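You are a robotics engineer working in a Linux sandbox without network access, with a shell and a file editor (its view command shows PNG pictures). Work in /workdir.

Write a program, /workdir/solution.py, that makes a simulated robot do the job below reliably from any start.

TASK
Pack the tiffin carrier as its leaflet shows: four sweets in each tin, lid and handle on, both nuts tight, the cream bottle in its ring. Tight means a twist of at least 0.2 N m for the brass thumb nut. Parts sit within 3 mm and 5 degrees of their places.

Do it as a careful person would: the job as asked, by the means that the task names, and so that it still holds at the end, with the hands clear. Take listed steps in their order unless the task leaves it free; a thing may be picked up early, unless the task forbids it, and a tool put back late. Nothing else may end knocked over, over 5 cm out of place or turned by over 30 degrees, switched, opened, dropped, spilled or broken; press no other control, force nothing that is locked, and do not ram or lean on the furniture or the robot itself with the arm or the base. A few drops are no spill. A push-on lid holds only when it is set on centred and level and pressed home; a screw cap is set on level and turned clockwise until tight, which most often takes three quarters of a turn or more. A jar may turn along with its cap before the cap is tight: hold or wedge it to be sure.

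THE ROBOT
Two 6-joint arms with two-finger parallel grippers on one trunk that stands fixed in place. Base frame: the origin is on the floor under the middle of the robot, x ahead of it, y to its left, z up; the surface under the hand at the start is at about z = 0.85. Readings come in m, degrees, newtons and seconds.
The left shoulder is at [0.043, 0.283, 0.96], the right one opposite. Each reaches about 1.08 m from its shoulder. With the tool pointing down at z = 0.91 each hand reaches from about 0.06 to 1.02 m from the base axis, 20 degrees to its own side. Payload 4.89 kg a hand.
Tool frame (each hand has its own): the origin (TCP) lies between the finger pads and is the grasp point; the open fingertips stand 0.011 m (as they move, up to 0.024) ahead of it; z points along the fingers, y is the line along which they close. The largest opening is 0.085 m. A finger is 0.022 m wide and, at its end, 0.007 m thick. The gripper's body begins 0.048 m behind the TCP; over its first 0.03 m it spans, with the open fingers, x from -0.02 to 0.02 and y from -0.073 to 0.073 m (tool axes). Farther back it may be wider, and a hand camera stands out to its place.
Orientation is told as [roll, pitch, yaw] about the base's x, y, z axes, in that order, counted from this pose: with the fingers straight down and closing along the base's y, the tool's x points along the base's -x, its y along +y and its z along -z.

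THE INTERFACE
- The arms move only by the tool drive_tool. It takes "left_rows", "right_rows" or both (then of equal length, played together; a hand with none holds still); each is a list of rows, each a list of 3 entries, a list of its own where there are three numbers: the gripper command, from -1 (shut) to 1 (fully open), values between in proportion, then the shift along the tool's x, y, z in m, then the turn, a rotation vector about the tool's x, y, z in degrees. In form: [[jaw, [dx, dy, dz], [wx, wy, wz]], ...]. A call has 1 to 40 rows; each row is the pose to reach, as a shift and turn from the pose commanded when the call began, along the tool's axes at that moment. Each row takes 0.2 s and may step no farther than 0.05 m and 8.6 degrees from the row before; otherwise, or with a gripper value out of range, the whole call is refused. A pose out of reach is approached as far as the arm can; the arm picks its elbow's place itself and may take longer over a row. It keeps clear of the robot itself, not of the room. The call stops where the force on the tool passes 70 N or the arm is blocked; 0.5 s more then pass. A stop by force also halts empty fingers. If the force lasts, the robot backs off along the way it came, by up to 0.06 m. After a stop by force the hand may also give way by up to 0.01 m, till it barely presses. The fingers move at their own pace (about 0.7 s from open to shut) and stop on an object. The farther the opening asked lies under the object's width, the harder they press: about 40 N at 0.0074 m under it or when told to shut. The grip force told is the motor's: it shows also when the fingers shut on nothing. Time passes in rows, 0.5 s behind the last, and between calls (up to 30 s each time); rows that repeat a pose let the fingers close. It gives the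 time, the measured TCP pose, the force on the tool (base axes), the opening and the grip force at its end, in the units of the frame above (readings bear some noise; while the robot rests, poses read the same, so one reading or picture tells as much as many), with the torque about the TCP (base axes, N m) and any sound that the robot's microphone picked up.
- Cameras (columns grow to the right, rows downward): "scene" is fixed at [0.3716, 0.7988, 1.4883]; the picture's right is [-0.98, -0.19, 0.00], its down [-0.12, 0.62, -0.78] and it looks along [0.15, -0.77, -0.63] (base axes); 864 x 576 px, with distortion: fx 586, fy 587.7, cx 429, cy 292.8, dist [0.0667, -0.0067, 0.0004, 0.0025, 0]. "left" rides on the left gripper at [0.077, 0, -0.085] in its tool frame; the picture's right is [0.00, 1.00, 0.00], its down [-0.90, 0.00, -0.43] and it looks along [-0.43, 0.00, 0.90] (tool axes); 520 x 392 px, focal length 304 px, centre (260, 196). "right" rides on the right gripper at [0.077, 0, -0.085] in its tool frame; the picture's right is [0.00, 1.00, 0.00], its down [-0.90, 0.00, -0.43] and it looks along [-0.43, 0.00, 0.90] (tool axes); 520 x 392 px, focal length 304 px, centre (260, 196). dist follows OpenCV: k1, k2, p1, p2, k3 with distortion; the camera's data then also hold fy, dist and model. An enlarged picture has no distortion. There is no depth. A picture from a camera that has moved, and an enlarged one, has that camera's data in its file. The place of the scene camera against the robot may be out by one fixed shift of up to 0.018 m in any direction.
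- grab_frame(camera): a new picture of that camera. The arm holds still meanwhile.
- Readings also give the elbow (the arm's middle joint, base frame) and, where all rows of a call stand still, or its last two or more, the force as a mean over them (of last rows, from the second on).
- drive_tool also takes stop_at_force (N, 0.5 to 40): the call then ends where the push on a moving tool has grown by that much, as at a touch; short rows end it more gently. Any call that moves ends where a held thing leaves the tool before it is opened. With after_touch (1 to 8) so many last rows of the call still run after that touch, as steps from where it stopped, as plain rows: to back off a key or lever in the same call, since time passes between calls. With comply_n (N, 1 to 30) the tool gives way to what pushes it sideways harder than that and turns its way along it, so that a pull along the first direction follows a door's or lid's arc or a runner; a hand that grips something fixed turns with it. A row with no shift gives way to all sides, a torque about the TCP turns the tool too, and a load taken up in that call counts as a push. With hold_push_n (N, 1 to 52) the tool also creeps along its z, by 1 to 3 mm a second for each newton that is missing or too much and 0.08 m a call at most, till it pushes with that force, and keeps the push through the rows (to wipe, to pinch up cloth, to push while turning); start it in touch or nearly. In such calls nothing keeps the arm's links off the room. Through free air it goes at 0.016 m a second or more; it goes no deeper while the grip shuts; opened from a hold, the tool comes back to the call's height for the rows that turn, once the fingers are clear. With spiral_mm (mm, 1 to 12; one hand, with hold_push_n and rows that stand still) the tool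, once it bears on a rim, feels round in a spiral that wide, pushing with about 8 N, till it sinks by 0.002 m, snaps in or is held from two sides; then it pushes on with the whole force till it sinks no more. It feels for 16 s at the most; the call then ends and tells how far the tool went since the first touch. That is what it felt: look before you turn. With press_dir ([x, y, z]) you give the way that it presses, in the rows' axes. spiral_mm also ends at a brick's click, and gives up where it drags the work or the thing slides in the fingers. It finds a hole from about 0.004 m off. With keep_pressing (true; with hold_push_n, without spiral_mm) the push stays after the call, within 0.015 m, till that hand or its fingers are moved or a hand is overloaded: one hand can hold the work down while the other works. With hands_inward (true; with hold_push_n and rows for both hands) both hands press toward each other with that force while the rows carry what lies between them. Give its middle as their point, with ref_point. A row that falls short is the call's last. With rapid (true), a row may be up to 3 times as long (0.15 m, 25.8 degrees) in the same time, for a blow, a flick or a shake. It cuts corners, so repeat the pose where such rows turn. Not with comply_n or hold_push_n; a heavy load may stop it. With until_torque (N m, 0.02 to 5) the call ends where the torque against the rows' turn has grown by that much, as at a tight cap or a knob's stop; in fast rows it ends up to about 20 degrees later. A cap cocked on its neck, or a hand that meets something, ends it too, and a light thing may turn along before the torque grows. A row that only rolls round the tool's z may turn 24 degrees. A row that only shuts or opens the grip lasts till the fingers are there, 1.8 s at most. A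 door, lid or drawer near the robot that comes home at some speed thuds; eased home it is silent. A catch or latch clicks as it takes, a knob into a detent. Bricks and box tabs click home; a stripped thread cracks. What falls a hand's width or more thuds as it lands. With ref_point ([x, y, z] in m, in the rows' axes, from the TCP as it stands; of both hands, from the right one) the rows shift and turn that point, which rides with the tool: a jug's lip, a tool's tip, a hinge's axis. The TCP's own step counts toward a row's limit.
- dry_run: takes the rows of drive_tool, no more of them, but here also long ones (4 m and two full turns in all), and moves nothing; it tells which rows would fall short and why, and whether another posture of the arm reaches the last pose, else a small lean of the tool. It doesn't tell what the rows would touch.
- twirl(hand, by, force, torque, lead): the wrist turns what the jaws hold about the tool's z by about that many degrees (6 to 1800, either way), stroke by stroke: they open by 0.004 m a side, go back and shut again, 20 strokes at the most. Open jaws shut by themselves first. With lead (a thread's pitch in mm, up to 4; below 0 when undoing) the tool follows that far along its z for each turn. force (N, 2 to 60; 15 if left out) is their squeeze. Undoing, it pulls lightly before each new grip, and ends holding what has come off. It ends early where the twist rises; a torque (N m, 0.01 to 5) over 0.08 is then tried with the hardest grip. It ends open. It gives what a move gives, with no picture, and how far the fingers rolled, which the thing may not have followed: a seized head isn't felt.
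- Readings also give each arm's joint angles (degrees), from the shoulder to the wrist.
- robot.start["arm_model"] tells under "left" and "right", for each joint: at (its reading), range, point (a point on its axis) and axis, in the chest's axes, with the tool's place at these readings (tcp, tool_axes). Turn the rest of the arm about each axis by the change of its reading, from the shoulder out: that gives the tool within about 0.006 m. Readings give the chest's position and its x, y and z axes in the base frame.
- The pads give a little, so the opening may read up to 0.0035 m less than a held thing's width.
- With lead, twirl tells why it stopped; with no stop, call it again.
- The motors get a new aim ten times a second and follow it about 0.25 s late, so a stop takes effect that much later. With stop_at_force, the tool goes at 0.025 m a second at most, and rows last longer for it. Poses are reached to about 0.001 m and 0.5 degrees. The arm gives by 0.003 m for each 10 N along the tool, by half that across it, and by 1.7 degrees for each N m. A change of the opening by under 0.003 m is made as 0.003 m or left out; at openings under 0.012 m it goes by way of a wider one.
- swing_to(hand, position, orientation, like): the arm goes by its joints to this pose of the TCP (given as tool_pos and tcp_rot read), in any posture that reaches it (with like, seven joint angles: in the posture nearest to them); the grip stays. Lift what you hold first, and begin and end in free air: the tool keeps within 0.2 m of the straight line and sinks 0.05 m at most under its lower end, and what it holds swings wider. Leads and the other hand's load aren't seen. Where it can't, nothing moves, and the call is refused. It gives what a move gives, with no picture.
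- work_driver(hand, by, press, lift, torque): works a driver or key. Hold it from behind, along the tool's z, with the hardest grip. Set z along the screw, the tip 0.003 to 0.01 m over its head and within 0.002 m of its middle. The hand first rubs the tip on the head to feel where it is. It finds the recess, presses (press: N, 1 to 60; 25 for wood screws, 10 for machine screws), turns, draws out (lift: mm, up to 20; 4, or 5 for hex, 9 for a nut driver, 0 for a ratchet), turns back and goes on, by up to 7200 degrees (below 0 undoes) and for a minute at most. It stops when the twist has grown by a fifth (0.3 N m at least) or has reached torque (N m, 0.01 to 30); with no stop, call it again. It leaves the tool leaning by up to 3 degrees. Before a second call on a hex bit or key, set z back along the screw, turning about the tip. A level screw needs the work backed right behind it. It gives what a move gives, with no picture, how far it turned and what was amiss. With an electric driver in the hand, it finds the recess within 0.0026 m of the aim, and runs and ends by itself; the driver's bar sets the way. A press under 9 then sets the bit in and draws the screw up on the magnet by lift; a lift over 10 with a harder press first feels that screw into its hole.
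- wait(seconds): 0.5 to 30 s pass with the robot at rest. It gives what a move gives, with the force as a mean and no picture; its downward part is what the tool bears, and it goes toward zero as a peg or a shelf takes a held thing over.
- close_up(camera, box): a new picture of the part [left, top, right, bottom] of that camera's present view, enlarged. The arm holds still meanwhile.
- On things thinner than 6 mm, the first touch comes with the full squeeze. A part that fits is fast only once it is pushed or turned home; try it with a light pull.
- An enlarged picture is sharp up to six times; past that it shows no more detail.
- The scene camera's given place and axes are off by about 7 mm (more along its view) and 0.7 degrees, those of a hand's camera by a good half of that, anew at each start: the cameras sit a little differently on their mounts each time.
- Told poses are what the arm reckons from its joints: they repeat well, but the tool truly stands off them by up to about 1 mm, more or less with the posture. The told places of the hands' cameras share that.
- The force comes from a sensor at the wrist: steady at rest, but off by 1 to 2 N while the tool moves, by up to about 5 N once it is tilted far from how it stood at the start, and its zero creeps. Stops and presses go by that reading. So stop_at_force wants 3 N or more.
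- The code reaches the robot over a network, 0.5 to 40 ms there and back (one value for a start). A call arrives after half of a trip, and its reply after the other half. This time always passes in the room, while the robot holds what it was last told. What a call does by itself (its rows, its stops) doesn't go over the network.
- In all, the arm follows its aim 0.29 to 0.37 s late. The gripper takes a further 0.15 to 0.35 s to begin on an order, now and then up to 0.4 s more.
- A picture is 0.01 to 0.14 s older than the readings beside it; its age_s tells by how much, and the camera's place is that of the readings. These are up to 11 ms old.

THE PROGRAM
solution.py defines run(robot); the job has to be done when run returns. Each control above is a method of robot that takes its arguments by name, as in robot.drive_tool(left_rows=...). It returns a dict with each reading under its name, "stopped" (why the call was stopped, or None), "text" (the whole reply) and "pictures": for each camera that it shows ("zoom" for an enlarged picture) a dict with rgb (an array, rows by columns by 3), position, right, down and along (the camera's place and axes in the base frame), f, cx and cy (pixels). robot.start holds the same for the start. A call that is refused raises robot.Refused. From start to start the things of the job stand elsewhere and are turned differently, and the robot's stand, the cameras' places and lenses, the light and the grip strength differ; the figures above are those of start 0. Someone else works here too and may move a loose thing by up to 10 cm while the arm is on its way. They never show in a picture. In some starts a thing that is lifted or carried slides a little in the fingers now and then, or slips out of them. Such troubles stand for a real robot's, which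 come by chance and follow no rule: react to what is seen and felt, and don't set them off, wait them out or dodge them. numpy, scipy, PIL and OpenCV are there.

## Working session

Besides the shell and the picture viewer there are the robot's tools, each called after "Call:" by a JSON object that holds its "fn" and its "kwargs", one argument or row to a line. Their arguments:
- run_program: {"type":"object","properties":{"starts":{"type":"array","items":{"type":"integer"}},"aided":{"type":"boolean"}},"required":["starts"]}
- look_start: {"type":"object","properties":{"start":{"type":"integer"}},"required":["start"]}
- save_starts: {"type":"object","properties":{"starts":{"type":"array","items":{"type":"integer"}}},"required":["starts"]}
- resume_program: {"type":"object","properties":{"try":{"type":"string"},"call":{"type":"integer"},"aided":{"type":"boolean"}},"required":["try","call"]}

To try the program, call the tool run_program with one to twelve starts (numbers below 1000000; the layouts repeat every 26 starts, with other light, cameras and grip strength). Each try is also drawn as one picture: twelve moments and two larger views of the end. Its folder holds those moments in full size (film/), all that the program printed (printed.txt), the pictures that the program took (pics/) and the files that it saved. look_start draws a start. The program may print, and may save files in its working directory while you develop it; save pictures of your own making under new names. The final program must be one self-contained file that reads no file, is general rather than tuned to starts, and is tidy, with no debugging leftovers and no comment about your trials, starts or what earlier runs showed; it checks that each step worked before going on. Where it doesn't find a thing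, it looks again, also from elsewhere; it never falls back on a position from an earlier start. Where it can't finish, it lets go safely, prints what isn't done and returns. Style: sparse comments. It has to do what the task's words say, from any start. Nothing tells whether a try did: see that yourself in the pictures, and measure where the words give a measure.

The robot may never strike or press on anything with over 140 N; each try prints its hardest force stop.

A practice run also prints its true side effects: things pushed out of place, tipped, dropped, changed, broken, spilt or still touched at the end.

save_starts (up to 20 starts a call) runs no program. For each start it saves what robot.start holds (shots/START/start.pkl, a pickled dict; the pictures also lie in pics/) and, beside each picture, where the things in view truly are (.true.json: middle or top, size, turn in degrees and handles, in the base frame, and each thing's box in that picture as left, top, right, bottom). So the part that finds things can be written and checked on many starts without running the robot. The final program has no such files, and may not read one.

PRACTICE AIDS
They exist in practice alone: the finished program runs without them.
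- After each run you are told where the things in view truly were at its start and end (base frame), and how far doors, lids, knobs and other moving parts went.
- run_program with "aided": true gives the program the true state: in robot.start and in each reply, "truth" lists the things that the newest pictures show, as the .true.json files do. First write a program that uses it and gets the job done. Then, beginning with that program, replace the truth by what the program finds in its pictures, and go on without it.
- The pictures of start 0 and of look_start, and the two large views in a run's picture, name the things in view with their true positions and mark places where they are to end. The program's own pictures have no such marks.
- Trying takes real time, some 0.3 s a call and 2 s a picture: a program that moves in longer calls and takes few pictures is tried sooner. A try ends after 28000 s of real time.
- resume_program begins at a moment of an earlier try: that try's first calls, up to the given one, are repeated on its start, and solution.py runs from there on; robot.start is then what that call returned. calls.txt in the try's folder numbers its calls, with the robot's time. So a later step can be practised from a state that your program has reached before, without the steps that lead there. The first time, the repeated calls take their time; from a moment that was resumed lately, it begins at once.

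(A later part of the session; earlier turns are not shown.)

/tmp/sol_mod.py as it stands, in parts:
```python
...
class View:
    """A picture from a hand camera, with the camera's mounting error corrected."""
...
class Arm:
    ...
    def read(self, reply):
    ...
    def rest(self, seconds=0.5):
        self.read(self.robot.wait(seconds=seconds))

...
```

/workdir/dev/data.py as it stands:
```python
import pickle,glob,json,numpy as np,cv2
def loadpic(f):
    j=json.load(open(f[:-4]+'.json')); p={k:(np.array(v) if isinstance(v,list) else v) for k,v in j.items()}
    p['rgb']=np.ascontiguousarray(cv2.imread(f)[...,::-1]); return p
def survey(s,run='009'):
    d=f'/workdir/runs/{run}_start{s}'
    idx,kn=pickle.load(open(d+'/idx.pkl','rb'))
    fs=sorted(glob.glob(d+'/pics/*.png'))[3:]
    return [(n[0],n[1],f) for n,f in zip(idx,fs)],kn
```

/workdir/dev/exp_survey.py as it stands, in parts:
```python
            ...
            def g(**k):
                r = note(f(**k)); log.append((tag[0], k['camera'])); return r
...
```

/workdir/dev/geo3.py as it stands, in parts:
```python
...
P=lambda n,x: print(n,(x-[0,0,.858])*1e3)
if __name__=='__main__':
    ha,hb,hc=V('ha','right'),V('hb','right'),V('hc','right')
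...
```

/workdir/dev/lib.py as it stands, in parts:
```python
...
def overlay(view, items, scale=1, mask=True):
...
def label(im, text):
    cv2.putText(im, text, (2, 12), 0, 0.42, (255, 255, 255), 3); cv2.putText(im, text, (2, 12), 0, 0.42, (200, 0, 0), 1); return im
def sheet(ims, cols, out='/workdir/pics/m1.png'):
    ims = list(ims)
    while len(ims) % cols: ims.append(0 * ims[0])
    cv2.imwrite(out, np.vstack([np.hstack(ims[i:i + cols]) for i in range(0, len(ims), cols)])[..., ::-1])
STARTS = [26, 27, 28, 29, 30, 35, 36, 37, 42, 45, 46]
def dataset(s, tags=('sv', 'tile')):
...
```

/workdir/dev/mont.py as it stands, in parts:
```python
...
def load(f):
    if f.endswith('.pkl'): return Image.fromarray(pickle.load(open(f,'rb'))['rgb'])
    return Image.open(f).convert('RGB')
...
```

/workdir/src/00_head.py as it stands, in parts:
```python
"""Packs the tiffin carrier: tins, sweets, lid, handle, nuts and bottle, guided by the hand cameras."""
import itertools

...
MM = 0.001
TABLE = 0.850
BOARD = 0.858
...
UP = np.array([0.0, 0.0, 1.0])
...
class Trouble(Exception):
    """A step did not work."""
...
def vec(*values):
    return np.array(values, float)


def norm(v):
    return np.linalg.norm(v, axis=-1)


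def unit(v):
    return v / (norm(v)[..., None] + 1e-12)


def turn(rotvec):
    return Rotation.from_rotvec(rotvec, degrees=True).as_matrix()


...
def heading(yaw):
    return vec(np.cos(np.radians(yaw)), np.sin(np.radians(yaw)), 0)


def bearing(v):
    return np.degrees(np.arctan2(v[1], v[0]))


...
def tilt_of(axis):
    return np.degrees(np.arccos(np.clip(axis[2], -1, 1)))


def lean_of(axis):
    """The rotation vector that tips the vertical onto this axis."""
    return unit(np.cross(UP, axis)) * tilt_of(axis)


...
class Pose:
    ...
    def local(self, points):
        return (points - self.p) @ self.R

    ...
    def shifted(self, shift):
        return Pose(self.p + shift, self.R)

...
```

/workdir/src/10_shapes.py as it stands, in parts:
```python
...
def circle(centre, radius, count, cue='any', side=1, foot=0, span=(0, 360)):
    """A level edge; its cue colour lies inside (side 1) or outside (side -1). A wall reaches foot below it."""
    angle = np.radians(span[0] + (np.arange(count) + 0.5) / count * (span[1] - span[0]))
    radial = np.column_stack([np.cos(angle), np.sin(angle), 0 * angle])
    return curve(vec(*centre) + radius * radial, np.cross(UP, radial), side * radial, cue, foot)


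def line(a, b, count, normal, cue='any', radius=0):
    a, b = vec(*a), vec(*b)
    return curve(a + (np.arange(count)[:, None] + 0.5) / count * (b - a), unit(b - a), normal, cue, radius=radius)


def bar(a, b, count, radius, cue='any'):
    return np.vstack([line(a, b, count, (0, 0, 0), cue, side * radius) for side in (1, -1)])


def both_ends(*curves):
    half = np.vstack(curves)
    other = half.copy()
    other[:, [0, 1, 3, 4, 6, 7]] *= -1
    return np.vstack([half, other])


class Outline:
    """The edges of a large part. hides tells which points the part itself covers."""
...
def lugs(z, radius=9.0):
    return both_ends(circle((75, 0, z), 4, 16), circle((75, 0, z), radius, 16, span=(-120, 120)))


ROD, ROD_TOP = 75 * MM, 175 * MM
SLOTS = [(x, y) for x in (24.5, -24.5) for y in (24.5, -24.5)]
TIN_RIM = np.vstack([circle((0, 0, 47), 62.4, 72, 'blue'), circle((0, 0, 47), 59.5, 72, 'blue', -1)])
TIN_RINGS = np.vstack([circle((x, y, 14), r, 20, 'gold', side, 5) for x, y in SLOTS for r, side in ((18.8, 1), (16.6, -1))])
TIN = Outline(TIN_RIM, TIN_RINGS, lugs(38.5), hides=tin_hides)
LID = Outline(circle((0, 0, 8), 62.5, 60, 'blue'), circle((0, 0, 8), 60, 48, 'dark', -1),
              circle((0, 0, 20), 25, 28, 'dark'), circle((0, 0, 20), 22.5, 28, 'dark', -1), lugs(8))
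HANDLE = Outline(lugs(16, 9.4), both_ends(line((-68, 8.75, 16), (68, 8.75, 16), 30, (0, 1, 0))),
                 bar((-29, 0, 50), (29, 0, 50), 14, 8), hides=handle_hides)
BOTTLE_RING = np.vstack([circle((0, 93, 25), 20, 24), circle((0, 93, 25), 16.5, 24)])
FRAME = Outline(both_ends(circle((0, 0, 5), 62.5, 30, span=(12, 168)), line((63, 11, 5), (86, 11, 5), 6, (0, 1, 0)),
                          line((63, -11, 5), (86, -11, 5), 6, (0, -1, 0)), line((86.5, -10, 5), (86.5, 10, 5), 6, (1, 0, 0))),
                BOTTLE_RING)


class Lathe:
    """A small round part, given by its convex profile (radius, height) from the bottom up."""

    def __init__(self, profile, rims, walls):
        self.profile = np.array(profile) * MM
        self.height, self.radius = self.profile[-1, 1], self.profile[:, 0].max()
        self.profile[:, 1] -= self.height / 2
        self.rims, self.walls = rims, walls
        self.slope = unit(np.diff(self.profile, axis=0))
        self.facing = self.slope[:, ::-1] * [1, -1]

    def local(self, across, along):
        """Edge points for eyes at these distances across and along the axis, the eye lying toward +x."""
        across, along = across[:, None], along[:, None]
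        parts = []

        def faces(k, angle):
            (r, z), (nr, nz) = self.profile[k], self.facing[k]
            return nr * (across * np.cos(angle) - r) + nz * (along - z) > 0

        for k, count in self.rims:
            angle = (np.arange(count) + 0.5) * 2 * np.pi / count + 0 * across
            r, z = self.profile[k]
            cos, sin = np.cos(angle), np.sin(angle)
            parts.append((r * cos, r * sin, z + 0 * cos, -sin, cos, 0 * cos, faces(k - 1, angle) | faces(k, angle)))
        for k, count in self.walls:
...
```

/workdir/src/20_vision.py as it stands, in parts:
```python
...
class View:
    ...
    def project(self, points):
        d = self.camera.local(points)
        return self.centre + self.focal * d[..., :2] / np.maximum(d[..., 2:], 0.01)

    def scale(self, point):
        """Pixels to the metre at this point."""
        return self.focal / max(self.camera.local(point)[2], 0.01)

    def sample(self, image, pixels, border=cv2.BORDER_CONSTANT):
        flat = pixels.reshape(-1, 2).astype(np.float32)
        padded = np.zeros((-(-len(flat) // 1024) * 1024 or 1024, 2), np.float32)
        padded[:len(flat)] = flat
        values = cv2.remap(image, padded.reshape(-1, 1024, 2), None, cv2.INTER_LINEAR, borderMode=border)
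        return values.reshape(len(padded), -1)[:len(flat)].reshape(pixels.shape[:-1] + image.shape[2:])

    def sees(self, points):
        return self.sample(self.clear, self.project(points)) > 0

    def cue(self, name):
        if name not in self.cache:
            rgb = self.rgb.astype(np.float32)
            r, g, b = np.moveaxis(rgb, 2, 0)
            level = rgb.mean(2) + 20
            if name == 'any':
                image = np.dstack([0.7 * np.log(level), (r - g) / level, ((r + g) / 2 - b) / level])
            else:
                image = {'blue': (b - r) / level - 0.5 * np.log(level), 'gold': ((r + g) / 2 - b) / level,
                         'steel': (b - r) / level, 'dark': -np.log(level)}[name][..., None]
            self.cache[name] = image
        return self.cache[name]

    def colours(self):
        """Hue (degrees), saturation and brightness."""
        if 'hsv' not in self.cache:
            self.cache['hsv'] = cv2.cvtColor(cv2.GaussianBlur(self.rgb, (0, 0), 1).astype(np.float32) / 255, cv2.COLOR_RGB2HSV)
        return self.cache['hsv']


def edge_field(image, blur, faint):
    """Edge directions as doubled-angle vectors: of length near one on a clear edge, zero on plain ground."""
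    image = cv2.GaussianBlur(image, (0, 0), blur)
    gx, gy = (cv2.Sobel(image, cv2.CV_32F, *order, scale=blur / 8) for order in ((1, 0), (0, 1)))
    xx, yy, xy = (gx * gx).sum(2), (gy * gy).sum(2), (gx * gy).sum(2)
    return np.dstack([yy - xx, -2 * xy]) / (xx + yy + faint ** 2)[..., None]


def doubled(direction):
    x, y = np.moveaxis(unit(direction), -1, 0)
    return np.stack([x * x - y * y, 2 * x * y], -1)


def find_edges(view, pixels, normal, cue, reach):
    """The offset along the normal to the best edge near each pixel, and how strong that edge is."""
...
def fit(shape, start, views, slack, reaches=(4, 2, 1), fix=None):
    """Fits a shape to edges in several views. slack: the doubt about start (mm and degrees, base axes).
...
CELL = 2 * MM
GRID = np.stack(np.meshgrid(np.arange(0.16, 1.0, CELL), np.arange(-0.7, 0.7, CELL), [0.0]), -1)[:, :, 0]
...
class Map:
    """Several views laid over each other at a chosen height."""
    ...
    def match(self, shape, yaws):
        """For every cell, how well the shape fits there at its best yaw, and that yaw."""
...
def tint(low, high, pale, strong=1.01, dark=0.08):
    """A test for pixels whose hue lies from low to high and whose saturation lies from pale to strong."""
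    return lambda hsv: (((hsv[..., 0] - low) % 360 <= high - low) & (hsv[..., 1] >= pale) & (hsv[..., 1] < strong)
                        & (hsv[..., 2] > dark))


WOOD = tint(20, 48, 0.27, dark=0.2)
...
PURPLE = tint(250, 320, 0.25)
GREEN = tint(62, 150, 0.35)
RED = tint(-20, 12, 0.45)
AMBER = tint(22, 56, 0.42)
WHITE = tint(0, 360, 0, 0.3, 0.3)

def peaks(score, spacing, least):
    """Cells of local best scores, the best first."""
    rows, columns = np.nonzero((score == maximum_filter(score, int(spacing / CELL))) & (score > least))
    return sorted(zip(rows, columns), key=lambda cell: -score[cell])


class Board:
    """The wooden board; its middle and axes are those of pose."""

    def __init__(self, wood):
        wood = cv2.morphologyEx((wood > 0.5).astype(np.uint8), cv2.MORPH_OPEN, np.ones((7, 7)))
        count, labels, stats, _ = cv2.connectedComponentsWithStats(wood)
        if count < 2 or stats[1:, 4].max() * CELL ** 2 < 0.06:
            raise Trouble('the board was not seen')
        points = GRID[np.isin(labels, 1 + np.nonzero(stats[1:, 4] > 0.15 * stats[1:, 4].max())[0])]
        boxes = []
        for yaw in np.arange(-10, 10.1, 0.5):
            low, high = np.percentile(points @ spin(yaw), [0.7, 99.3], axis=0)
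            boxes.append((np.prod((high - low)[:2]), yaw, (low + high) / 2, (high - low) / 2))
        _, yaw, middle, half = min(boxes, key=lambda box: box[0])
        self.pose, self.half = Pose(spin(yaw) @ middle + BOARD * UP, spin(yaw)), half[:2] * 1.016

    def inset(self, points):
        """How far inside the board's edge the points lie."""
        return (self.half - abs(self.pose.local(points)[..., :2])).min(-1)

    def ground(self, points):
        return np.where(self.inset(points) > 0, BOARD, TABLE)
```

```bash
cd /workdir/src
python3 - <<'EOF'
s=open('10_shapes.py').read()
i=s.index("ROD, ROD_TOP =")
s=s[:i]+'''ROD, ROD_TOP = 75 * MM, 175 * MM
SLOTS = [(x, y) for x in (24.5, -24.5) for y in (24.5, -24.5)]
TIN_RIM = np.vstack([circle((0, 0, 46.7), 62.3, 72, 'blue'), circle((0, 0, 46.8), 59.5, 72, 'blue', -1)])
TIN_RINGS = np.vstack([circle((x, y, 13.8), r, 20, 'gold', side, 5) for x, y in SLOTS for r, side in ((18.8, 1), (16.6, -1))])
TIN = Outline(TIN_RIM, TIN_RINGS, lugs(38.2), hides=tin_hides)
LID = Outline(circle((0, 0, 7.8), 62.4, 60, 'blue'), circle((0, 0, 9.7), 59.1, 48, 'dark', -1),
              circle((0, 0, 19.8), 24.9, 28, 'dark'), circle((0, 0, 19.8), 22.5, 28, 'dark', -1), lugs(9.5))
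HANDLE = Outline(lugs(16.2, 9.6), both_ends(line((-68, 8.9, 15.7), (68, 8.9, 15.7), 14, (0, 1, 0))),
                 bar((-29, 0, 51), (29, 0, 51), 8, 7.9), hides=handle_hides)
BOTTLE_RING = np.vstack([circle((0, 92.3, 25.7), 20.2, 24), circle((0, 92.3, 25.7), 16.3, 24)])
FRAME = Outline(both_ends(circle((0, 0, 6), 63, 30, span=(12, 168)), line((63, 11.5, 6), (86, 11.5, 6), 6, (0, 1, 0)),
                          line((63, -11.5, 6), (86, -11.5, 6), 6, (0, -1, 0)), line((86.5, -10, 6), (86.5, 10, 6), 6, (1, 0, 0))),
                BOTTLE_RING)
BOARD_HALF = vec(165, 400) * MM
BOARD_EDGE = Outline(both_ends(line((165, -400, 0), (165, 400, 0), 80, (1, 0, 0), 'gold'),
                               line((-165, 400, 0), (165, 400, 0), 40, (0, 1, 0), 'gold')))


class Lathe:
    """A small round part, given by its profile (radius, height) from the bottom up. Its origin is its middle.

    rims names the corners of the profile that show as edges, walls the faces whose outline does."""

    def __init__(self, profile, rims, walls):
        self.profile = np.array(profile) * MM
        self.height, self.radius = self.profile[-1, 1], self.profile[:, 0].max()
        self.profile[:, 1] -= self.height / 2
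        self.rims, self.walls = rims, walls
        self.slope = unit(np.diff(self.profile, axis=0))

    def face(self, k, angle, share):
        """Points on face k, with their outward normals."""
        r, z = (self.profile[k] + np.outer(share + 0 * angle, self.profile[k + 1] - self.profile[k])).T
        radial = np.column_stack([np.cos(angle), np.sin(angle), 0 * angle])
        return r[:, None] * radial + z[:, None] * UP, self.slope[k, 1] * radial - self.slope[k, 0] * UP

    def edges(self, eye):
        parts = []
        for k in self.rims:
            angle = np.linspace(0, 2 * np.pi, int(self.profile[k, 0] / MM * 2), endpoint=False)
            (points, upper), (_, lower) = self.face(k, angle, 0), self.face(k - 1, angle, 1)
            shown = np.maximum(((eye - points) * upper).sum(1), ((eye - points) * lower).sum(1)) > 0
            parts.append((points, unit(np.cross(UP, points)), shown))
        for k in self.walls:
            (r, z), (dr, dz) = self.profile[k], self.slope[k]
            graze = (dz * r + dr * (eye[2] - z)) / (dz * norm(eye[:2]) + 1e-9)
            count = int(norm(self.profile[k + 1] - self.profile[k]) / MM / 3 * min(norm(unit(eye)[:2]) + 0.2, 1)) + 1
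            angle = np.radians(bearing(eye)) + np.arccos(np.clip(graze, -1, 1)) * np.repeat([1, -1], count)
            points = self.face(k, angle, np.tile((np.arange(count) + 0.5) / count, 2))[0]
            parts.append((points, dr * unit(points * [1, 1, 0]) + dz * UP, np.full(2 * count, abs(graze) < 0.85)))
        points, tangent, shown = map(np.concatenate, zip(*parts))
        return points, tangent, unit(np.cross(tangent, eye - points)), np.zeros(len(points), int), shown

    def skin(self, faces, eye):
        """Points on these faces, weighted by how much of the picture they stand for."""
        angle = np.arange(16) * np.pi / 8
        points, normal = map(np.concatenate, zip(*(self.face(k, angle, np.tile([0.25, 0.65], 8)) for k in faces)))
        return points, np.maximum((unit(eye - points) * normal).sum(1), 0) / len(points)

    def depth(self, axis):
        """How far the part reaches below its middle when its axis stands so."""
        return np.max(self.profile[:, 0] * norm(axis[:2]) - self.profile[:, 1] * axis[2])


SWEET = Lathe([(0, 0), (15, 0), (16.5, 18), (11, 24.5), (0, 26)], rims=[1, 2], walls=[1])
PUDDING = Lathe([(0, 0), (15, 0), (16.5, 18), (15, 20), (0, 20)], rims=[1, 2], walls=[1])
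NUT = Lathe([(0, 0), (8, 0), (13.6, 5), (13.6, 15), (8, 19), (0, 20)], rims=[1, 2, 3], walls=[2, 3])
BOTTLE = Lathe([(0, 0), (15, 0), (15, 50), (10.25, 61), (10.25, 72), (0, 72)], rims=[1, 4], walls=[1, 3])

'''
open('10_shapes.py','w').write(s)

s=open('20_vision.py').read()
s=s.replace('''    def cue(self, name):''','''    def patch(self, point, radius):
        """The part of the picture around a point, at two pixels to the millimetre."""
        zoom, size = 2 / MM / self.scale(point), int(4 * radius / MM)
        shift = size / 2 - zoom * self.project(point)
        warp = np.c_[zoom * np.eye(2), shift]
        part = copy.copy(self)
        smooth = cv2.GaussianBlur(self.rgb, (0, 0), 0.4 / zoom) if zoom < 0.8 else self.rgb
        part.rgb = cv2.warpAffine(smooth, warp, (size, size), flags=cv2.INTER_CUBIC, borderMode=cv2.BORDER_REPLICATE)
        part.clear = cv2.warpAffine(self.clear, warp, (size, size), flags=cv2.INTER_NEAREST)
        part.focal, part.centre, part.cache = self.focal * zoom, self.centre * zoom + shift, {}
        return part

    def cue(self, name):''')
i=s.index('class Board:')
s=s[:i]+'''class Board:
    """The wooden board; its middle and axes are those of pose."""

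    def __init__(self, scene):
        wood = (scene.colour(WOOD, BOARD) > 0.4).astype(np.float32)
        size = np.round(2 * BOARD_HALF / CELL).astype(int)
        cover = cv2.boxFilter(wood, -1, (size[0], size[1]), borderType=cv2.BORDER_CONSTANT)
        if cover.max() < 0.35:
            raise Trouble('the board was not seen')
        start = Pose(GRID[np.unravel_index(cover.argmax(), cover.shape)] + BOARD * UP)
        self.pose, _ = fit(BOARD_EDGE, start, scene.views, (15, 15, 0.01, 0.01, 0.01, 3), (25, 12, 5))

    def inset(self, points):
        """How far inside the board's edge the points lie."""
        return (BOARD_HALF - abs(self.pose.local(points)[..., :2])).min(-1)

    def grounds(self, point):
        """The heights on which a small thing at this point may rest."""
        inset = self.inset(point)
        return [z for z, possible in ((BOARD, inset > -15 * MM), (TABLE, inset < 25 * MM)) if possible]


# ---------------------------------------------------------------- small parts

def other_than(test):
    return lambda hsv: ~test(hsv)


SMALL = {
    'coconut pudding': (PUDDING, [([3], WHITE), ([1], GREEN)]),
    'golden yolk sweet': (SWEET, [([2, 3], AMBER), ([1], WHITE)]),
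    'flower dumpling': (SWEET, [([2, 3], PURPLE), ([1], other_than(tint(62, 320, 0.25)))]),
    'thumb nut': (NUT, [([3, 4], BRASS), ([2], BRASS)]),
    'cream bottle': (BOTTLE, [([3, 4], RED), ([1, 2], WHITE)]),
}
STANCES = [UP] + [turn(heading(yaw) * tilt) @ UP for tilt, step in ((24, 30), (52, 30), (85, 15), (180, 360))
                  for yaw in range(0, 360, step)]


class Thing:
    def __init__(self, kind, pose, score):
        self.kind, self.pose, self.score = kind, pose, score


def likeness(kind, pose, patches, shifts, blur):
    """How much the pictures look like this part, by edges and colours, for each shift of its pose."""
    shape, paints = SMALL[kind]
    sums = np.zeros((1 + len(paints), 2, len(shifts)))
    for view in patches:
        eye = pose.local(view.camera.p)
        offsets = (view.project(pose.p + shifts) - view.project(pose.p))[:, None]
        points, tangent, _, _, shown = shape.edges(eye)
        pixels = view.project(pose(points[shown]))
        along = doubled(view.project(pose(points[shown] + 1e-4 * tangent[shown])) - pixels)
        if blur not in view.cache:
            field = cv2.GaussianBlur(edge_field(view.cue('any'), 1.0, 0.025), (0, 0), 2 * blur)
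            view.cache[blur] = np.dstack([field * view.clear[..., None], view.clear.astype(np.float32)])
        found = view.sample(view.cache[blur], pixels + offsets)
        sums[0] += (found[..., :2] * along).sum((1, 2)), found[..., 2].sum(1) * 0.7 + 15
        for total, (faces, test) in zip(sums[1:], paints):
            if test not in view.cache:
                view.cache[test] = np.dstack([test(view.colours()) * view.clear, view.clear]).astype(np.float32)
            points, weight = shape.skin(faces, eye)
            total += np.einsum('snc,n->cs', view.sample(view.cache[test], view.project(pose(points)) + offsets), weight)
    colour = (sums[1:, 0] + 0.01) / (sums[1:, 1] + 0.02)
    return sums[0, 0] / sums[0, 1] * np.sqrt(colour.prod(0) + 0.02)


def identify(spot, views, grounds, kinds=SMALL, reach=10 * MM):
    """The small part, and its pose, that best explains what the views show near a spot."""
    steps = np.arange(-reach, reach + 1e-6, 2 * MM)
    shifts = np.array([(x, y, z - grounds[0]) for x in steps for y in steps for z in grounds])
    found = []
    for kind in kinds:
        shape = SMALL[kind][0]
        middle = vec(*spot[:2], grounds[0] + shape.height / 2)
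        patches = [view.patch(middle, norm(shape.profile).max() + reach + 14 * MM) for view in views if view.sees(middle)]
        if not patches:
            continue
        guesses = []
        for axis in STANCES:
            pose = Pose([*spot[:2], grounds[0] + shape.depth(axis)], turn(lean_of(axis)))
            score = likeness(kind, pose, patches, shifts, 1.0)
            guesses.append((score.max(), pose.shifted(shifts[score.argmax()])))
        for n, (_, guess) in enumerate(guesses[:1] + sorted(guesses[1:], key=lambda g: -g[0])[:3]):
            pose, _ = fit(shape, guess, patches, (2, 2, 2, 10, 10, 0.01) if n else (2, 2, 0.7, 0.5, 0.5, 0.01), (2.5, 1.5))
            found.append(Thing(kind, pose, likeness(kind, pose, patches, np.zeros((1, 3)), 0.5)[0] * (0.9 if n else 1)))
    return max(found, key=lambda thing: thing.score, default=Thing(None, Pose(spot), 0))

'''
s=s.replace("WHITE = tint(0, 360, 0, 0.3, 0.3)","BRASS = tint(30, 62, 0.5)\nWHITE = tint(0, 360, 0, 0.33, 0.25)")
open('20_vision.py','w').write(s)
s=open('00_head.py').read()
s=s.replace("import itertools","import copy\nimport itertools")
s=s.replace("    return unit(np.cross(UP, axis)) * tilt_of(axis)","    return unit(np.cross(UP, axis) + [1e-9, 0, 0]) * tilt_of(axis)")
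open('00_head.py','w').write(s)
EOF
cd ../dev; cat > t6.py <<'EOF'
from lib import *
res=pickle.load(open('large.pkl','rb'))
RING=Outline(circle((0,0,15),14,24),circle((0,0,17),16.5,24))
CAP=Outline(circle((0,0,70),10.25,24))
out={}
for s in STARTS:
    D,kn=dataset(s,('sv',)); t=time.time()
    m=Map(D['sv']); b=Board(m)
    free=b.inset(GRID)>-0.12
    free&=abs(b.pose.local(GRID)[...,0])<0.235
    for name,p in res[s][1]:
        L=p.local(GRID+BOARD*UP)
        free&=(norm(L[...,:2])>0.068) if name!='handle' else (abs(L[...,0])>0.085)|(abs(L[...,1])>0.018)
        if name=='frame': free&=norm(L[...,:2]-[0,.0923])>0.025
        free&=norm(abs(L[...,:2])-[0.075,0])>0.016
    sc=m.match(RING,[0])[0]*free
    pk=peaks(sc,0.045,0.04)
    tr=[np.array(t['centre']) for t in kn if 'tiffin' not in t['name']]
    hit=[min(norm(GRID[c][:2]-x[:2]) for x in tr) for c in pk]
    print(s,b.pose.p[:2]*1e3,'%.1f'%b.pose.yaw,len(tr),len(pk),' '.join(('%.0f'%(sc[c]*100))+('*%.0f'%(h*1e3) if h<0.014 else '') for c,h in zip(pk[:30],hit)))
    out[s]=(b,[GRID[c] for c in pk[:30]])
    if s==27:
        cv2.imwrite('../pics/m2.png',cv2.resize(np.clip(sc.T*600,0,255).astype(np.uint8)[50:320,80:620],None,fx=2,fy=2))
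pickle.dump(out,open('cands.pkl','wb'))
EOF
python3 t6.py
```

```text
26 [604.62 -19.97] -0.0 12 167 82*1 75*1 75*2 72*1 69*1 68*2 59 57*2 54*1 52*0 52*3 49*3 43*4 40 33 33 32 32 28 27 26 25 23 22 22 22 22 22 22 21
27 [505.09 -19.19] -0.0 12 163 79*2 79*1 78*0 78*1 78*2 65*2 59 56*2 50*1 49*1 47*1 37*1 36 33 32 32 32*1 32 29 27 26 24 24 23 23 23 23 22 22 22
28 [ 504.44 -119.02] -0.1 12 164 81*1 79*1 77*0 70*1 68*2 67 66 63*2 57*1 56*3 54*1 53*1 47*1 35 34*1 32 31 29 29 29 28 28 24 23 23 23 23 21 21 20
29 [655.13 -20.21] -0.0 12 156 79*0 79*1 79*1 69*1 67*1 66*2 65*1 60 57 51*3 46*2 46*1 41*1 37 33*3 32 32 32 31 30 28 27 27 25 25 23 23 23 23 23
30 [553.94 -70.38] 0.0 12 156 77*1 77*1 76*1 67*1 67*2 61 60*1 59*1 58*1 53*1 49*1 45 45*1 43*1 36 34 33 27 26 25 24 22 21 21 21 21 21 20 20 19
35 [ 654.49 -120.05] 0.2 12 165 79*1 79*0 77*0 74*1 63 60*2 60*2 57*1 54*1 44 43*1 42*1 39*1 36 33*1 32 30 29 28 28 27 25 23 23 23 22 22 21 21 21
36 [554.24 -19.77] 0.1 12 154 81*1 80*1 78*3 77*1 72*1 68*0 67*1 63*3 63 62 54*2 49*1 48 47*1 43*3 33 33 32 32 28 27 26 25 25 24 24 24 23 22 22
37 [654.6   30.79] 0.1 12 168 81*1 80*1 79*1 73*1 72*1 67*2 67 65 57*2 52*1 51*1 49*1 49 48*0 46*2 36 31 29 28 26 26 25 24 24 24 22 22 21 21 21
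42 [554.49  30.22] 0.1 12 156 84*0 83*0 81*1 75*1 72*1 69 65 63*1 56*1 56*1 55*1 53*1 37*4 35*2 35 31 31 31 30 30 29 28 26 24 23 23 23 22 22 21
45 [554.54  29.45] 0.0 12 155 80*0 80*0 73*2 64 60*2 59*3 57*2 53*2 52 42*1 41*2 38*1 38*2 35 33*1 33 33 30 29 26 25 25 22 22 21 21 21 21 21 21
46 [603.53 -68.08] -0.0 12 167 77*1 76*1 75*1 65*4 65 65*1 64*4 61 55*1 51*1 50*2 49*2 43*1 37 33*4 33 32 30 29 28 28 27 27 25 25 24 24 24 23 23
```

```bash
cd /workdir/dev; cat > t7.py <<'EOF'
from lib import *
from multiprocessing import Pool
C=pickle.load(open('cands.pkl','rb'))
def work(s):
    D,kn=dataset(s,('tile',)); b,cs=C[s]; t=time.time(); lines=[]; ims=[]; ok=[]; fp=[]
    tr=[t_ for t_ in kn if 'tiffin' not in t_['name']]
    for c in cs[:22]:
        X=c+(BOARD+0.012)*UP
        vs=[v for v in D['tile'] if v.sees(X+np.array([[.015,0,0],[-.015,0,0],[0,.015,0],[0,-.015,0]])).all()]
        vs=sorted(vs,key=lambda v:norm(v.camera.p-X))[:6]
        th=identify(X,vs,b.grounds(X))
        T=min(tr,key=lambda t:norm(np.array(t['centre'])[:2]-c[:2])); e=(th.pose.p-T['centre'])*1e3
        bad=False
        if norm(np.array(T['centre'])[:2]-c[:2])<0.014:
            bad=th.kind!=T['name'] or norm(e)>2.5 or abs(tilt_of(th.pose.axis)-T['tilt'])>8
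            if bad: lines.append(f"   {s} BAD {T['name']} tilt {T['tilt']} -> {th.kind} {th.score:.2f} tilt {tilt_of(th.pose.axis):.0f} err {e} nv {len(vs)}")
            else: ok.append(th.score)
        else:
            fp.append('%s%.2f/%.0f'%(str(th.kind)[:3],th.score,tilt_of(th.pose.axis))); bad=th.score>0.25 and not(th.kind=='thumb nut' and tilt_of(th.pose.axis)<5)
        if bad and vs:
            for v in (vs+vs)[:2]: ims.append(label(overlay(v.patch(X,0.04),[(SMALL[th.kind][0],th.pose)],1,False),f'{s} {th.kind[:4]} {th.score:.2f} {tilt_of(th.pose.axis):.0f}'))
    print(s,'ok',len(ok),'min %.2f med %.2f'%(min(ok),np.median(ok)),'other',' '.join(fp),'%.0fs'%(time.time()-t)); print(*lines,sep='\n',end='\n' if lines else '',flush=True)
    return ims
if __name__=='__main__':
    ss=[int(a) for a in sys.argv[1:]] or STARTS
    with Pool(2) as p: ims=sum(p.map(work,ss,1),[])
    sheet(ims[:72],12)
EOF
export OMP_NUM_THREADS=1 OPENBLAS_NUM_THREADS=1; python3 t7.py 26 27 28 29
```

```text
26 ok 9 min 0.34 med 0.53 other thu0.68/0 thu0.28/25 flo0.19/175 cre0.71/0 gol0.25/89 gol0.16/80 thu0.21/25 flo0.16/177 gol0.16/83 cre0.23/86 20s
   26 BAD golden yolk sweet tilt 0 -> flower dumpling 0.41 tilt 175 err [-0.49 -0.   -1.91] nv 4
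   26 BAD golden yolk sweet tilt 0 -> thumb nut 0.40 tilt 21 err [ 1.88 -1.47  0.75] nv 3
   26 BAD golden yolk sweet tilt 0 -> flower dumpling 0.39 tilt 179 err [-1.04  0.72 -1.81] nv 3
27 ok 7 min 0.35 med 0.44 other thu0.70/0 cre0.78/0 thu0.57/49 gol0.21/84 gol0.12/51 gol0.25/85 Non0.00/0 cre0.23/88 gol0.23/53 gol0.19/90 22s
   27 BAD coconut pudding tilt 0 -> coconut pudding 0.39 tilt 18 err [ 1.39 -1.27  5.78] nv 3
   27 BAD golden yolk sweet tilt 0 -> thumb nut 0.35 tilt 24 err [ 3.16 -0.98  0.06] nv 3
   27 BAD golden yolk sweet tilt 0 -> thumb nut 0.36 tilt 24 err [ 3.46 -1.72 -0.25] nv 4
   27 BAD golden yolk sweet tilt 0 -> golden yolk sweet 0.36 tilt 23 err [0.81 0.65 4.28] nv 3
   27 BAD golden yolk sweet tilt 83 -> golden yolk sweet 0.39 tilt 83 err [-6.76 -0.46  2.71] nv 2
28 ok 9 min 0.33 med 0.53 other thu0.70/0 thu0.67/0 cre0.76/0 gol0.13/50 Non0.00/0 gol0.19/51 coc0.18/22 gol0.21/51 gol0.25/89 gol0.22/53 21s
   28 BAD golden yolk sweet tilt 0 -> thumb nut 0.39 tilt 23 err [ 2.24 -0.38 -0.37] nv 6
   28 BAD golden yolk sweet tilt 0 -> thumb nut 0.37 tilt 25 err [0.91 2.84 0.53] nv 3
   28 BAD golden yolk sweet tilt 0 -> thumb nut 0.35 tilt 46 err [ 1.04 -0.71  1.9 ] nv 4
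29 ok 8 min 0.37 med 0.56 other thu0.74/0 thu0.71/0 cre0.74/0 gol0.23/49 flo0.15/179 gol0.19/83 gol0.28/88 gol0.23/20 gol0.22/53 gol0.21/51 21s
   29 BAD coconut pudding tilt 0 -> flower dumpling 0.37 tilt 171 err [-1.2   0.57  1.62] nv 3
   29 BAD golden yolk sweet tilt 0 -> golden yolk sweet 0.38 tilt 21 err [ 0.8  -0.08  4.1 ] nv 2
   29 BAD golden yolk sweet tilt 0 -> flower dumpling 0.38 tilt 177 err [-0.43  0.59 -2.02] nv 3
   29 BAD golden yolk sweet tilt 0 -> golden yolk sweet 0.31 tilt 22 err [-0.82 -0.58  5.67] nv 4
```

View /workdir/pics/m1.png

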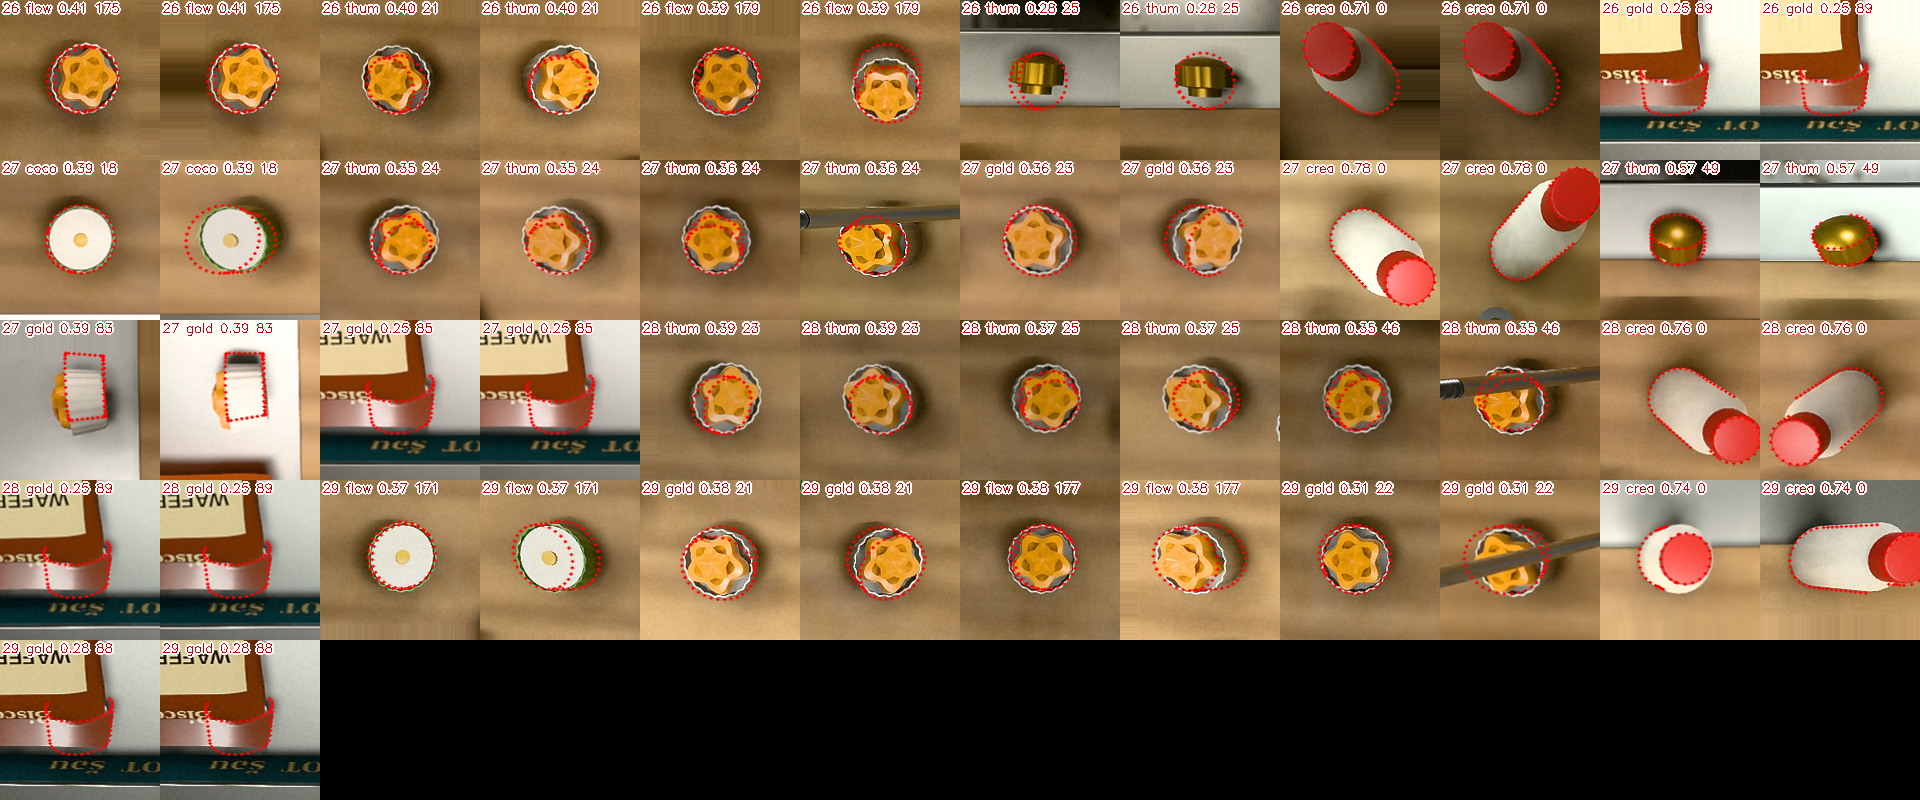

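```bash
cd /workdir/src
python3 - <<'EOF'
s=open('20_vision.py').read()
i=s.index('def edge_field'); j=s.index('def doubled')
s=s[:i]+'''def edge_field(image, blur, faint):
    """Edge directions as doubled-angle vectors: of length near one on a crisp edge, zero on plain ground and soft shadows."""
    def gradient(sigma):
        smooth = cv2.GaussianBlur(image, (0, 0), sigma)
        return np.array([cv2.Sobel(smooth, cv2.CV_32F, *order, scale=blur / 8) for order in ((1, 0), (0, 1))])

    fine, broad = gradient(blur), gradient(4 * blur)
    crisp = np.clip(1.3 - 1.3 * (fine * broad).sum((0, 3)) / ((fine * fine).sum((0, 3)) + 1e-9), 0, 1)
    gx, gy = fine * crisp[..., None]
    xx, yy, xy = (gx * gx).sum(2), (gy * gy).sum(2), (gx * gy).sum(2)
    return np.dstack([yy - xx, -2 * xy]) / (xx + yy + faint ** 2)[..., None]


'''+s[j:]
i=s.index('    def grounds(self, point):')
s=s[:i]+'''    def outward(self, point):
        """The way out over the nearest edge."""
        local = self.pose.local(point)[:2]
        k = np.argmin(BOARD_HALF - abs(local))
        return self.pose.R[:, k] * np.sign(local[k])

    def stances(self, spot):
        """Ways in which a small part may rest near this spot: its axis, the ground's height and how likely that is."""
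        inset, out = self.inset(spot), self.outward(spot)
        for ground, possible in ((BOARD, inset > -15 * MM), (TABLE, inset < 15 * MM)):
            for axis, odds in STANCES if possible else ():
                leans_on_edge = ground == TABLE and inset > -32 * MM and unit(axis * [1, 1, 0]) @ out > 0.8
                yield axis, ground, max(odds, 0.95 * leans_on_edge)


# ---------------------------------------------------------------- small parts

FOIL = tint(-40, 62, 0, 0.8, 0)
SMALL = {
    'coconut pudding': (PUDDING, [GREEN, GREEN, GREEN, WHITE]),
    'golden yolk sweet': (SWEET, [WHITE, WHITE, AMBER, AMBER]),
    'flower dumpling': (SWEET, [GREY, FOIL, PURPLE, PURPLE]),
    'thumb nut': (NUT, [BRASS] * 5),
    'cream bottle': (BOTTLE, [WHITE, WHITE, WHITE, RED, RED]),
}
STANCES = [(turn(heading(yaw) * tilt) @ UP, odds)
           for tilt, step, odds in ((0, 360, 1), (24, 30, 0.65), (48, 30, 0.65), (86, 15, 0.9), (180, 360, 0.6))
           for yaw in range(0, 360, step)]


class Thing:
    def __init__(self, kind, pose, score):
        self.kind, self.pose, self.score = kind, pose, score


def likeness(kind, pose, patches, shifts, blur):
    """How much the pictures look like this part, by edges and colours, for each shift of its pose."""
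    shape, paints = SMALL[kind]
    edges, faces = np.zeros((2, len(shifts))), np.zeros((len(paints), 2, len(shifts)))
    for view in patches:
        eye = pose.local(view.camera.p)
        offsets = (view.project(pose.p + shifts) - view.project(pose.p))[:, None]
        points, tangent, _, _, shown = shape.edges(eye)
        pixels = view.project(pose(points[shown]))
        along = doubled(view.project(pose(points[shown] + 1e-4 * tangent[shown])) - pixels)
        if blur not in view.cache:
            field = cv2.GaussianBlur(edge_field(view.cue('any'), 1.0, 0.02), (0, 0), 2 * blur)
            view.cache[blur] = np.dstack([field * view.clear[..., None], view.clear.astype(np.float32)])
        found = view.sample(view.cache[blur], pixels + offsets)
        edges += (found[..., :2] * along).sum((1, 2)), found[..., 2].sum(1) * 0.7 + 15
        for total, test, points, area in zip(faces, paints, *shape.skin(eye)):
            if test not in view.cache:
                view.cache[test] = np.dstack([test(view.colours()) * view.clear, view.clear]).astype(np.float32)
            if area.any():
                pixels = view.project(pose(points[area > 0]))
                total += (area[area > 0] @ view.sample(view.cache[test], pixels + offsets)).T
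    weight = np.sqrt(faces[:, 1]) + 1e-9
    return edges[0] / edges[1] * (faces[:, 0] / weight).sum(0) / weight.sum(0)


def identify(spot, views, stances, kinds=SMALL, reach=10 * MM):
    """The small part, and its pose, that best explains what the views show near a spot."""
    steps = np.arange(-reach, reach + 1e-6, 2 * MM)
    shifts = np.array([(x, y, 0) for x in steps for y in steps])
    stances = list(stances)
    found = []
    for kind in kinds:
        shape, paints = SMALL[kind]
        middle = vec(*spot[:2], stances[0][1] + shape.height / 2)
        patches = [view.patch(middle, norm(shape.profile).max() + reach + 14 * MM) for view in views if view.sees(middle)]
        if not any((tint_of_kind(view.colours()) * view.clear).sum() > 40 for view in patches for tint_of_kind in paints[-2:-1]):
            continue
        guesses = []
        for axis, ground, odds in stances:
            pose = Pose([*spot[:2], ground + shape.depth(axis)], turn(lean_of(axis)))
            score = likeness(kind, pose, patches, shifts, 1.0)
            guesses.append((odds * score.max(), odds, pose.shifted(shifts[score.argmax()])))
        for _, odds, guess in sorted(guesses, key=lambda guess: -guess[0])[:4]:
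            sway = 0.5 if odds == 1 else 8
            pose, _ = fit(shape, guess, patches, (2, 2, 0.7, sway, sway, sway), (2.5, 1.5))
            found.append(Thing(kind, pose, odds * likeness(kind, pose, patches, np.zeros((1, 3)), 0.5)[0]))
    return max(found, key=lambda thing: thing.score, default=Thing(None, Pose(spot), 0))

'''
s=s.replace("WHITE = tint(0, 360, 0, 0.33, 0.25)","WHITE = tint(0, 360, 0, 0.33, 0.33)\nGREY = tint(0, 360, 0, 0.4, 0)")
s=s.replace("FOIL = tint(-40, 62, 0, 0.8, 0)\n","\ndef metal(hsv):\n    return GREY(hsv) | WOOD(hsv)\n\n\n").replace("[GREY, FOIL, PURPLE","[GREY, metal, PURPLE").replace("small parts\n\n\ndef","small parts\n\ndef")
s=s.replace("(tint_of_kind(view.colours()) * view.clear).sum() > 40 for view in patches for tint_of_kind in paints[-2:-1]","(paints[-2](view.colours()) * view.clear).sum() > 20 for view in patches")
open('20_vision.py','w').write(s)
s=open('10_shapes.py').read()
i=s.index('    def skin(self'); j=s.index('    def depth(')
s=s[:i]+'''    def skin(self, eye):
        """Points on each face, with the area that each stands for as seen from eye."""
        points, normal, area = self.samples
        return points, np.maximum((unit(eye - points) * normal).sum(-1), 0) * area

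'''+s[j:]
s=s.replace('''        self.slope = unit(np.diff(self.profile, axis=0))
''','''        self.slope = unit(np.diff(self.profile, axis=0))
        spread = [self.face(k, np.arange(16) * np.pi / 8, np.tile([0.35, 0.7], 8)) for k in range(len(self.slope))]
        points, normal = np.array(spread).transpose(1, 0, 2, 3)
        self.samples = points, normal, norm(points[..., :2]) * norm(np.diff(self.profile, axis=0))[:, None] / MM ** 2
''')
s=s.replace("rims=[1, 2], walls=[1])\nPUDDING","rims=[1, 2], walls=[1, 2])\nPUDDING")
open('10_shapes.py','w').write(s)
EOF
cd ../dev; sed -i 's/b.grounds(X)/b.stances(X)/' t7.py; python3 t7.py 26 27 28 29
```

```text
26 ok 12 min 0.33 med 0.46 other thu0.62/0 thu0.25/0 gol0.13/83 cre0.58/0 gol0.19/91 gol0.12/89 thu0.14/0 gol0.07/0 gol0.13/83 gol0.12/86 12s
27 ok 12 min 0.35 med 0.43 other thu0.62/0 cre0.71/0 thu0.50/48 gol0.20/80 gol0.08/85 gol0.22/89 Non0.00/0 gol0.09/84 gol0.12/84 cre0.15/91 13s
28 ok 12 min 0.34 med 0.47 other thu0.61/0 thu0.63/0 cre0.64/0 gol0.08/46 Non0.00/0 gol0.21/81 gol0.04/49 gol0.21/89 gol0.20/89 gol0.14/80 14s
29 ok 12 min 0.38 med 0.45 other thu0.66/0 thu0.62/0 cre0.63/0 gol0.16/48 gol0.09/49 gol0.15/85 gol0.22/90 gol0.21/0 gol0.13/82 gol0.25/91 14s
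```

View /workdir/pics/m1.png

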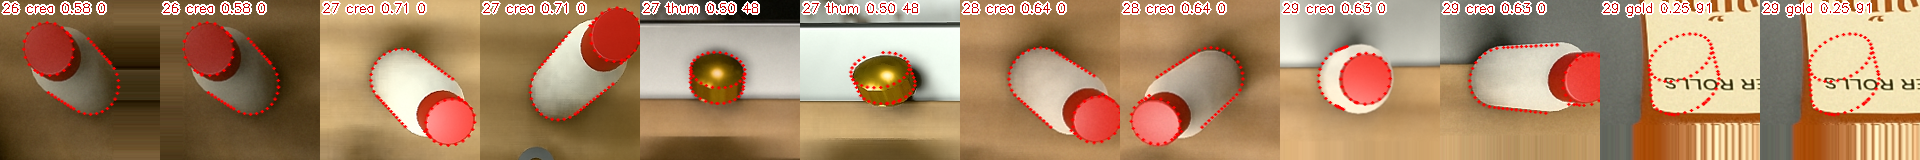

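```bash
cd /workdir/dev; cat > t8.py <<'EOF'
from lib import *
F=pickle.load(open('fix.pkl','rb'))
C=pickle.load(open('cands.pkl','rb')); b=C[26][0]
ims=[]
for n,side in (('n1','left'),('n2','right')):
    pics=[pickle.load(open(f'../runs/004_start0/{n}{k}.pkl','rb')) for k in 'abc']
    vs=[View(p,F[0,side],.085) for p in pics]
    A=sum(np.eye(3)-np.outer(v.camera.axis,v.camera.axis) for v in vs); X=np.linalg.solve(A,sum((np.eye(3)-np.outer(v.camera.axis,v.camera.axis))@v.camera.p for v in vs))
    th=identify(X,vs,b.stances(X),['thumb nut']); print(X*1e3,th.pose.p*1e3,th.pose.axis,th.score)
    p,sh=fit(NUT,th.pose,vs,(2,2,2,10,10,10),(2,1,.6)); print(p.p*1e3,p.axis,sh)
    ims+=[overlay(v,[(NUT,p)],1,False) for v in vs]
sheet(ims,3)
EOF
python3 t8.py
```

```text
[528.79 179.02 868.68] [531.32 180.32 867.44] [-0. -0.  1.] 0.6304981396234031
[531.42 180.32 867.37] [-0.01 -0.    1.  ] 0.925
[424.82 -78.84 859.78] [423.83 -79.13 862.96] [-1.    0.04  0.06] 0.40822550862891765
[423.7  -79.13 862.8 ] [-1.    0.04  0.08] 0.8071428571428572
```

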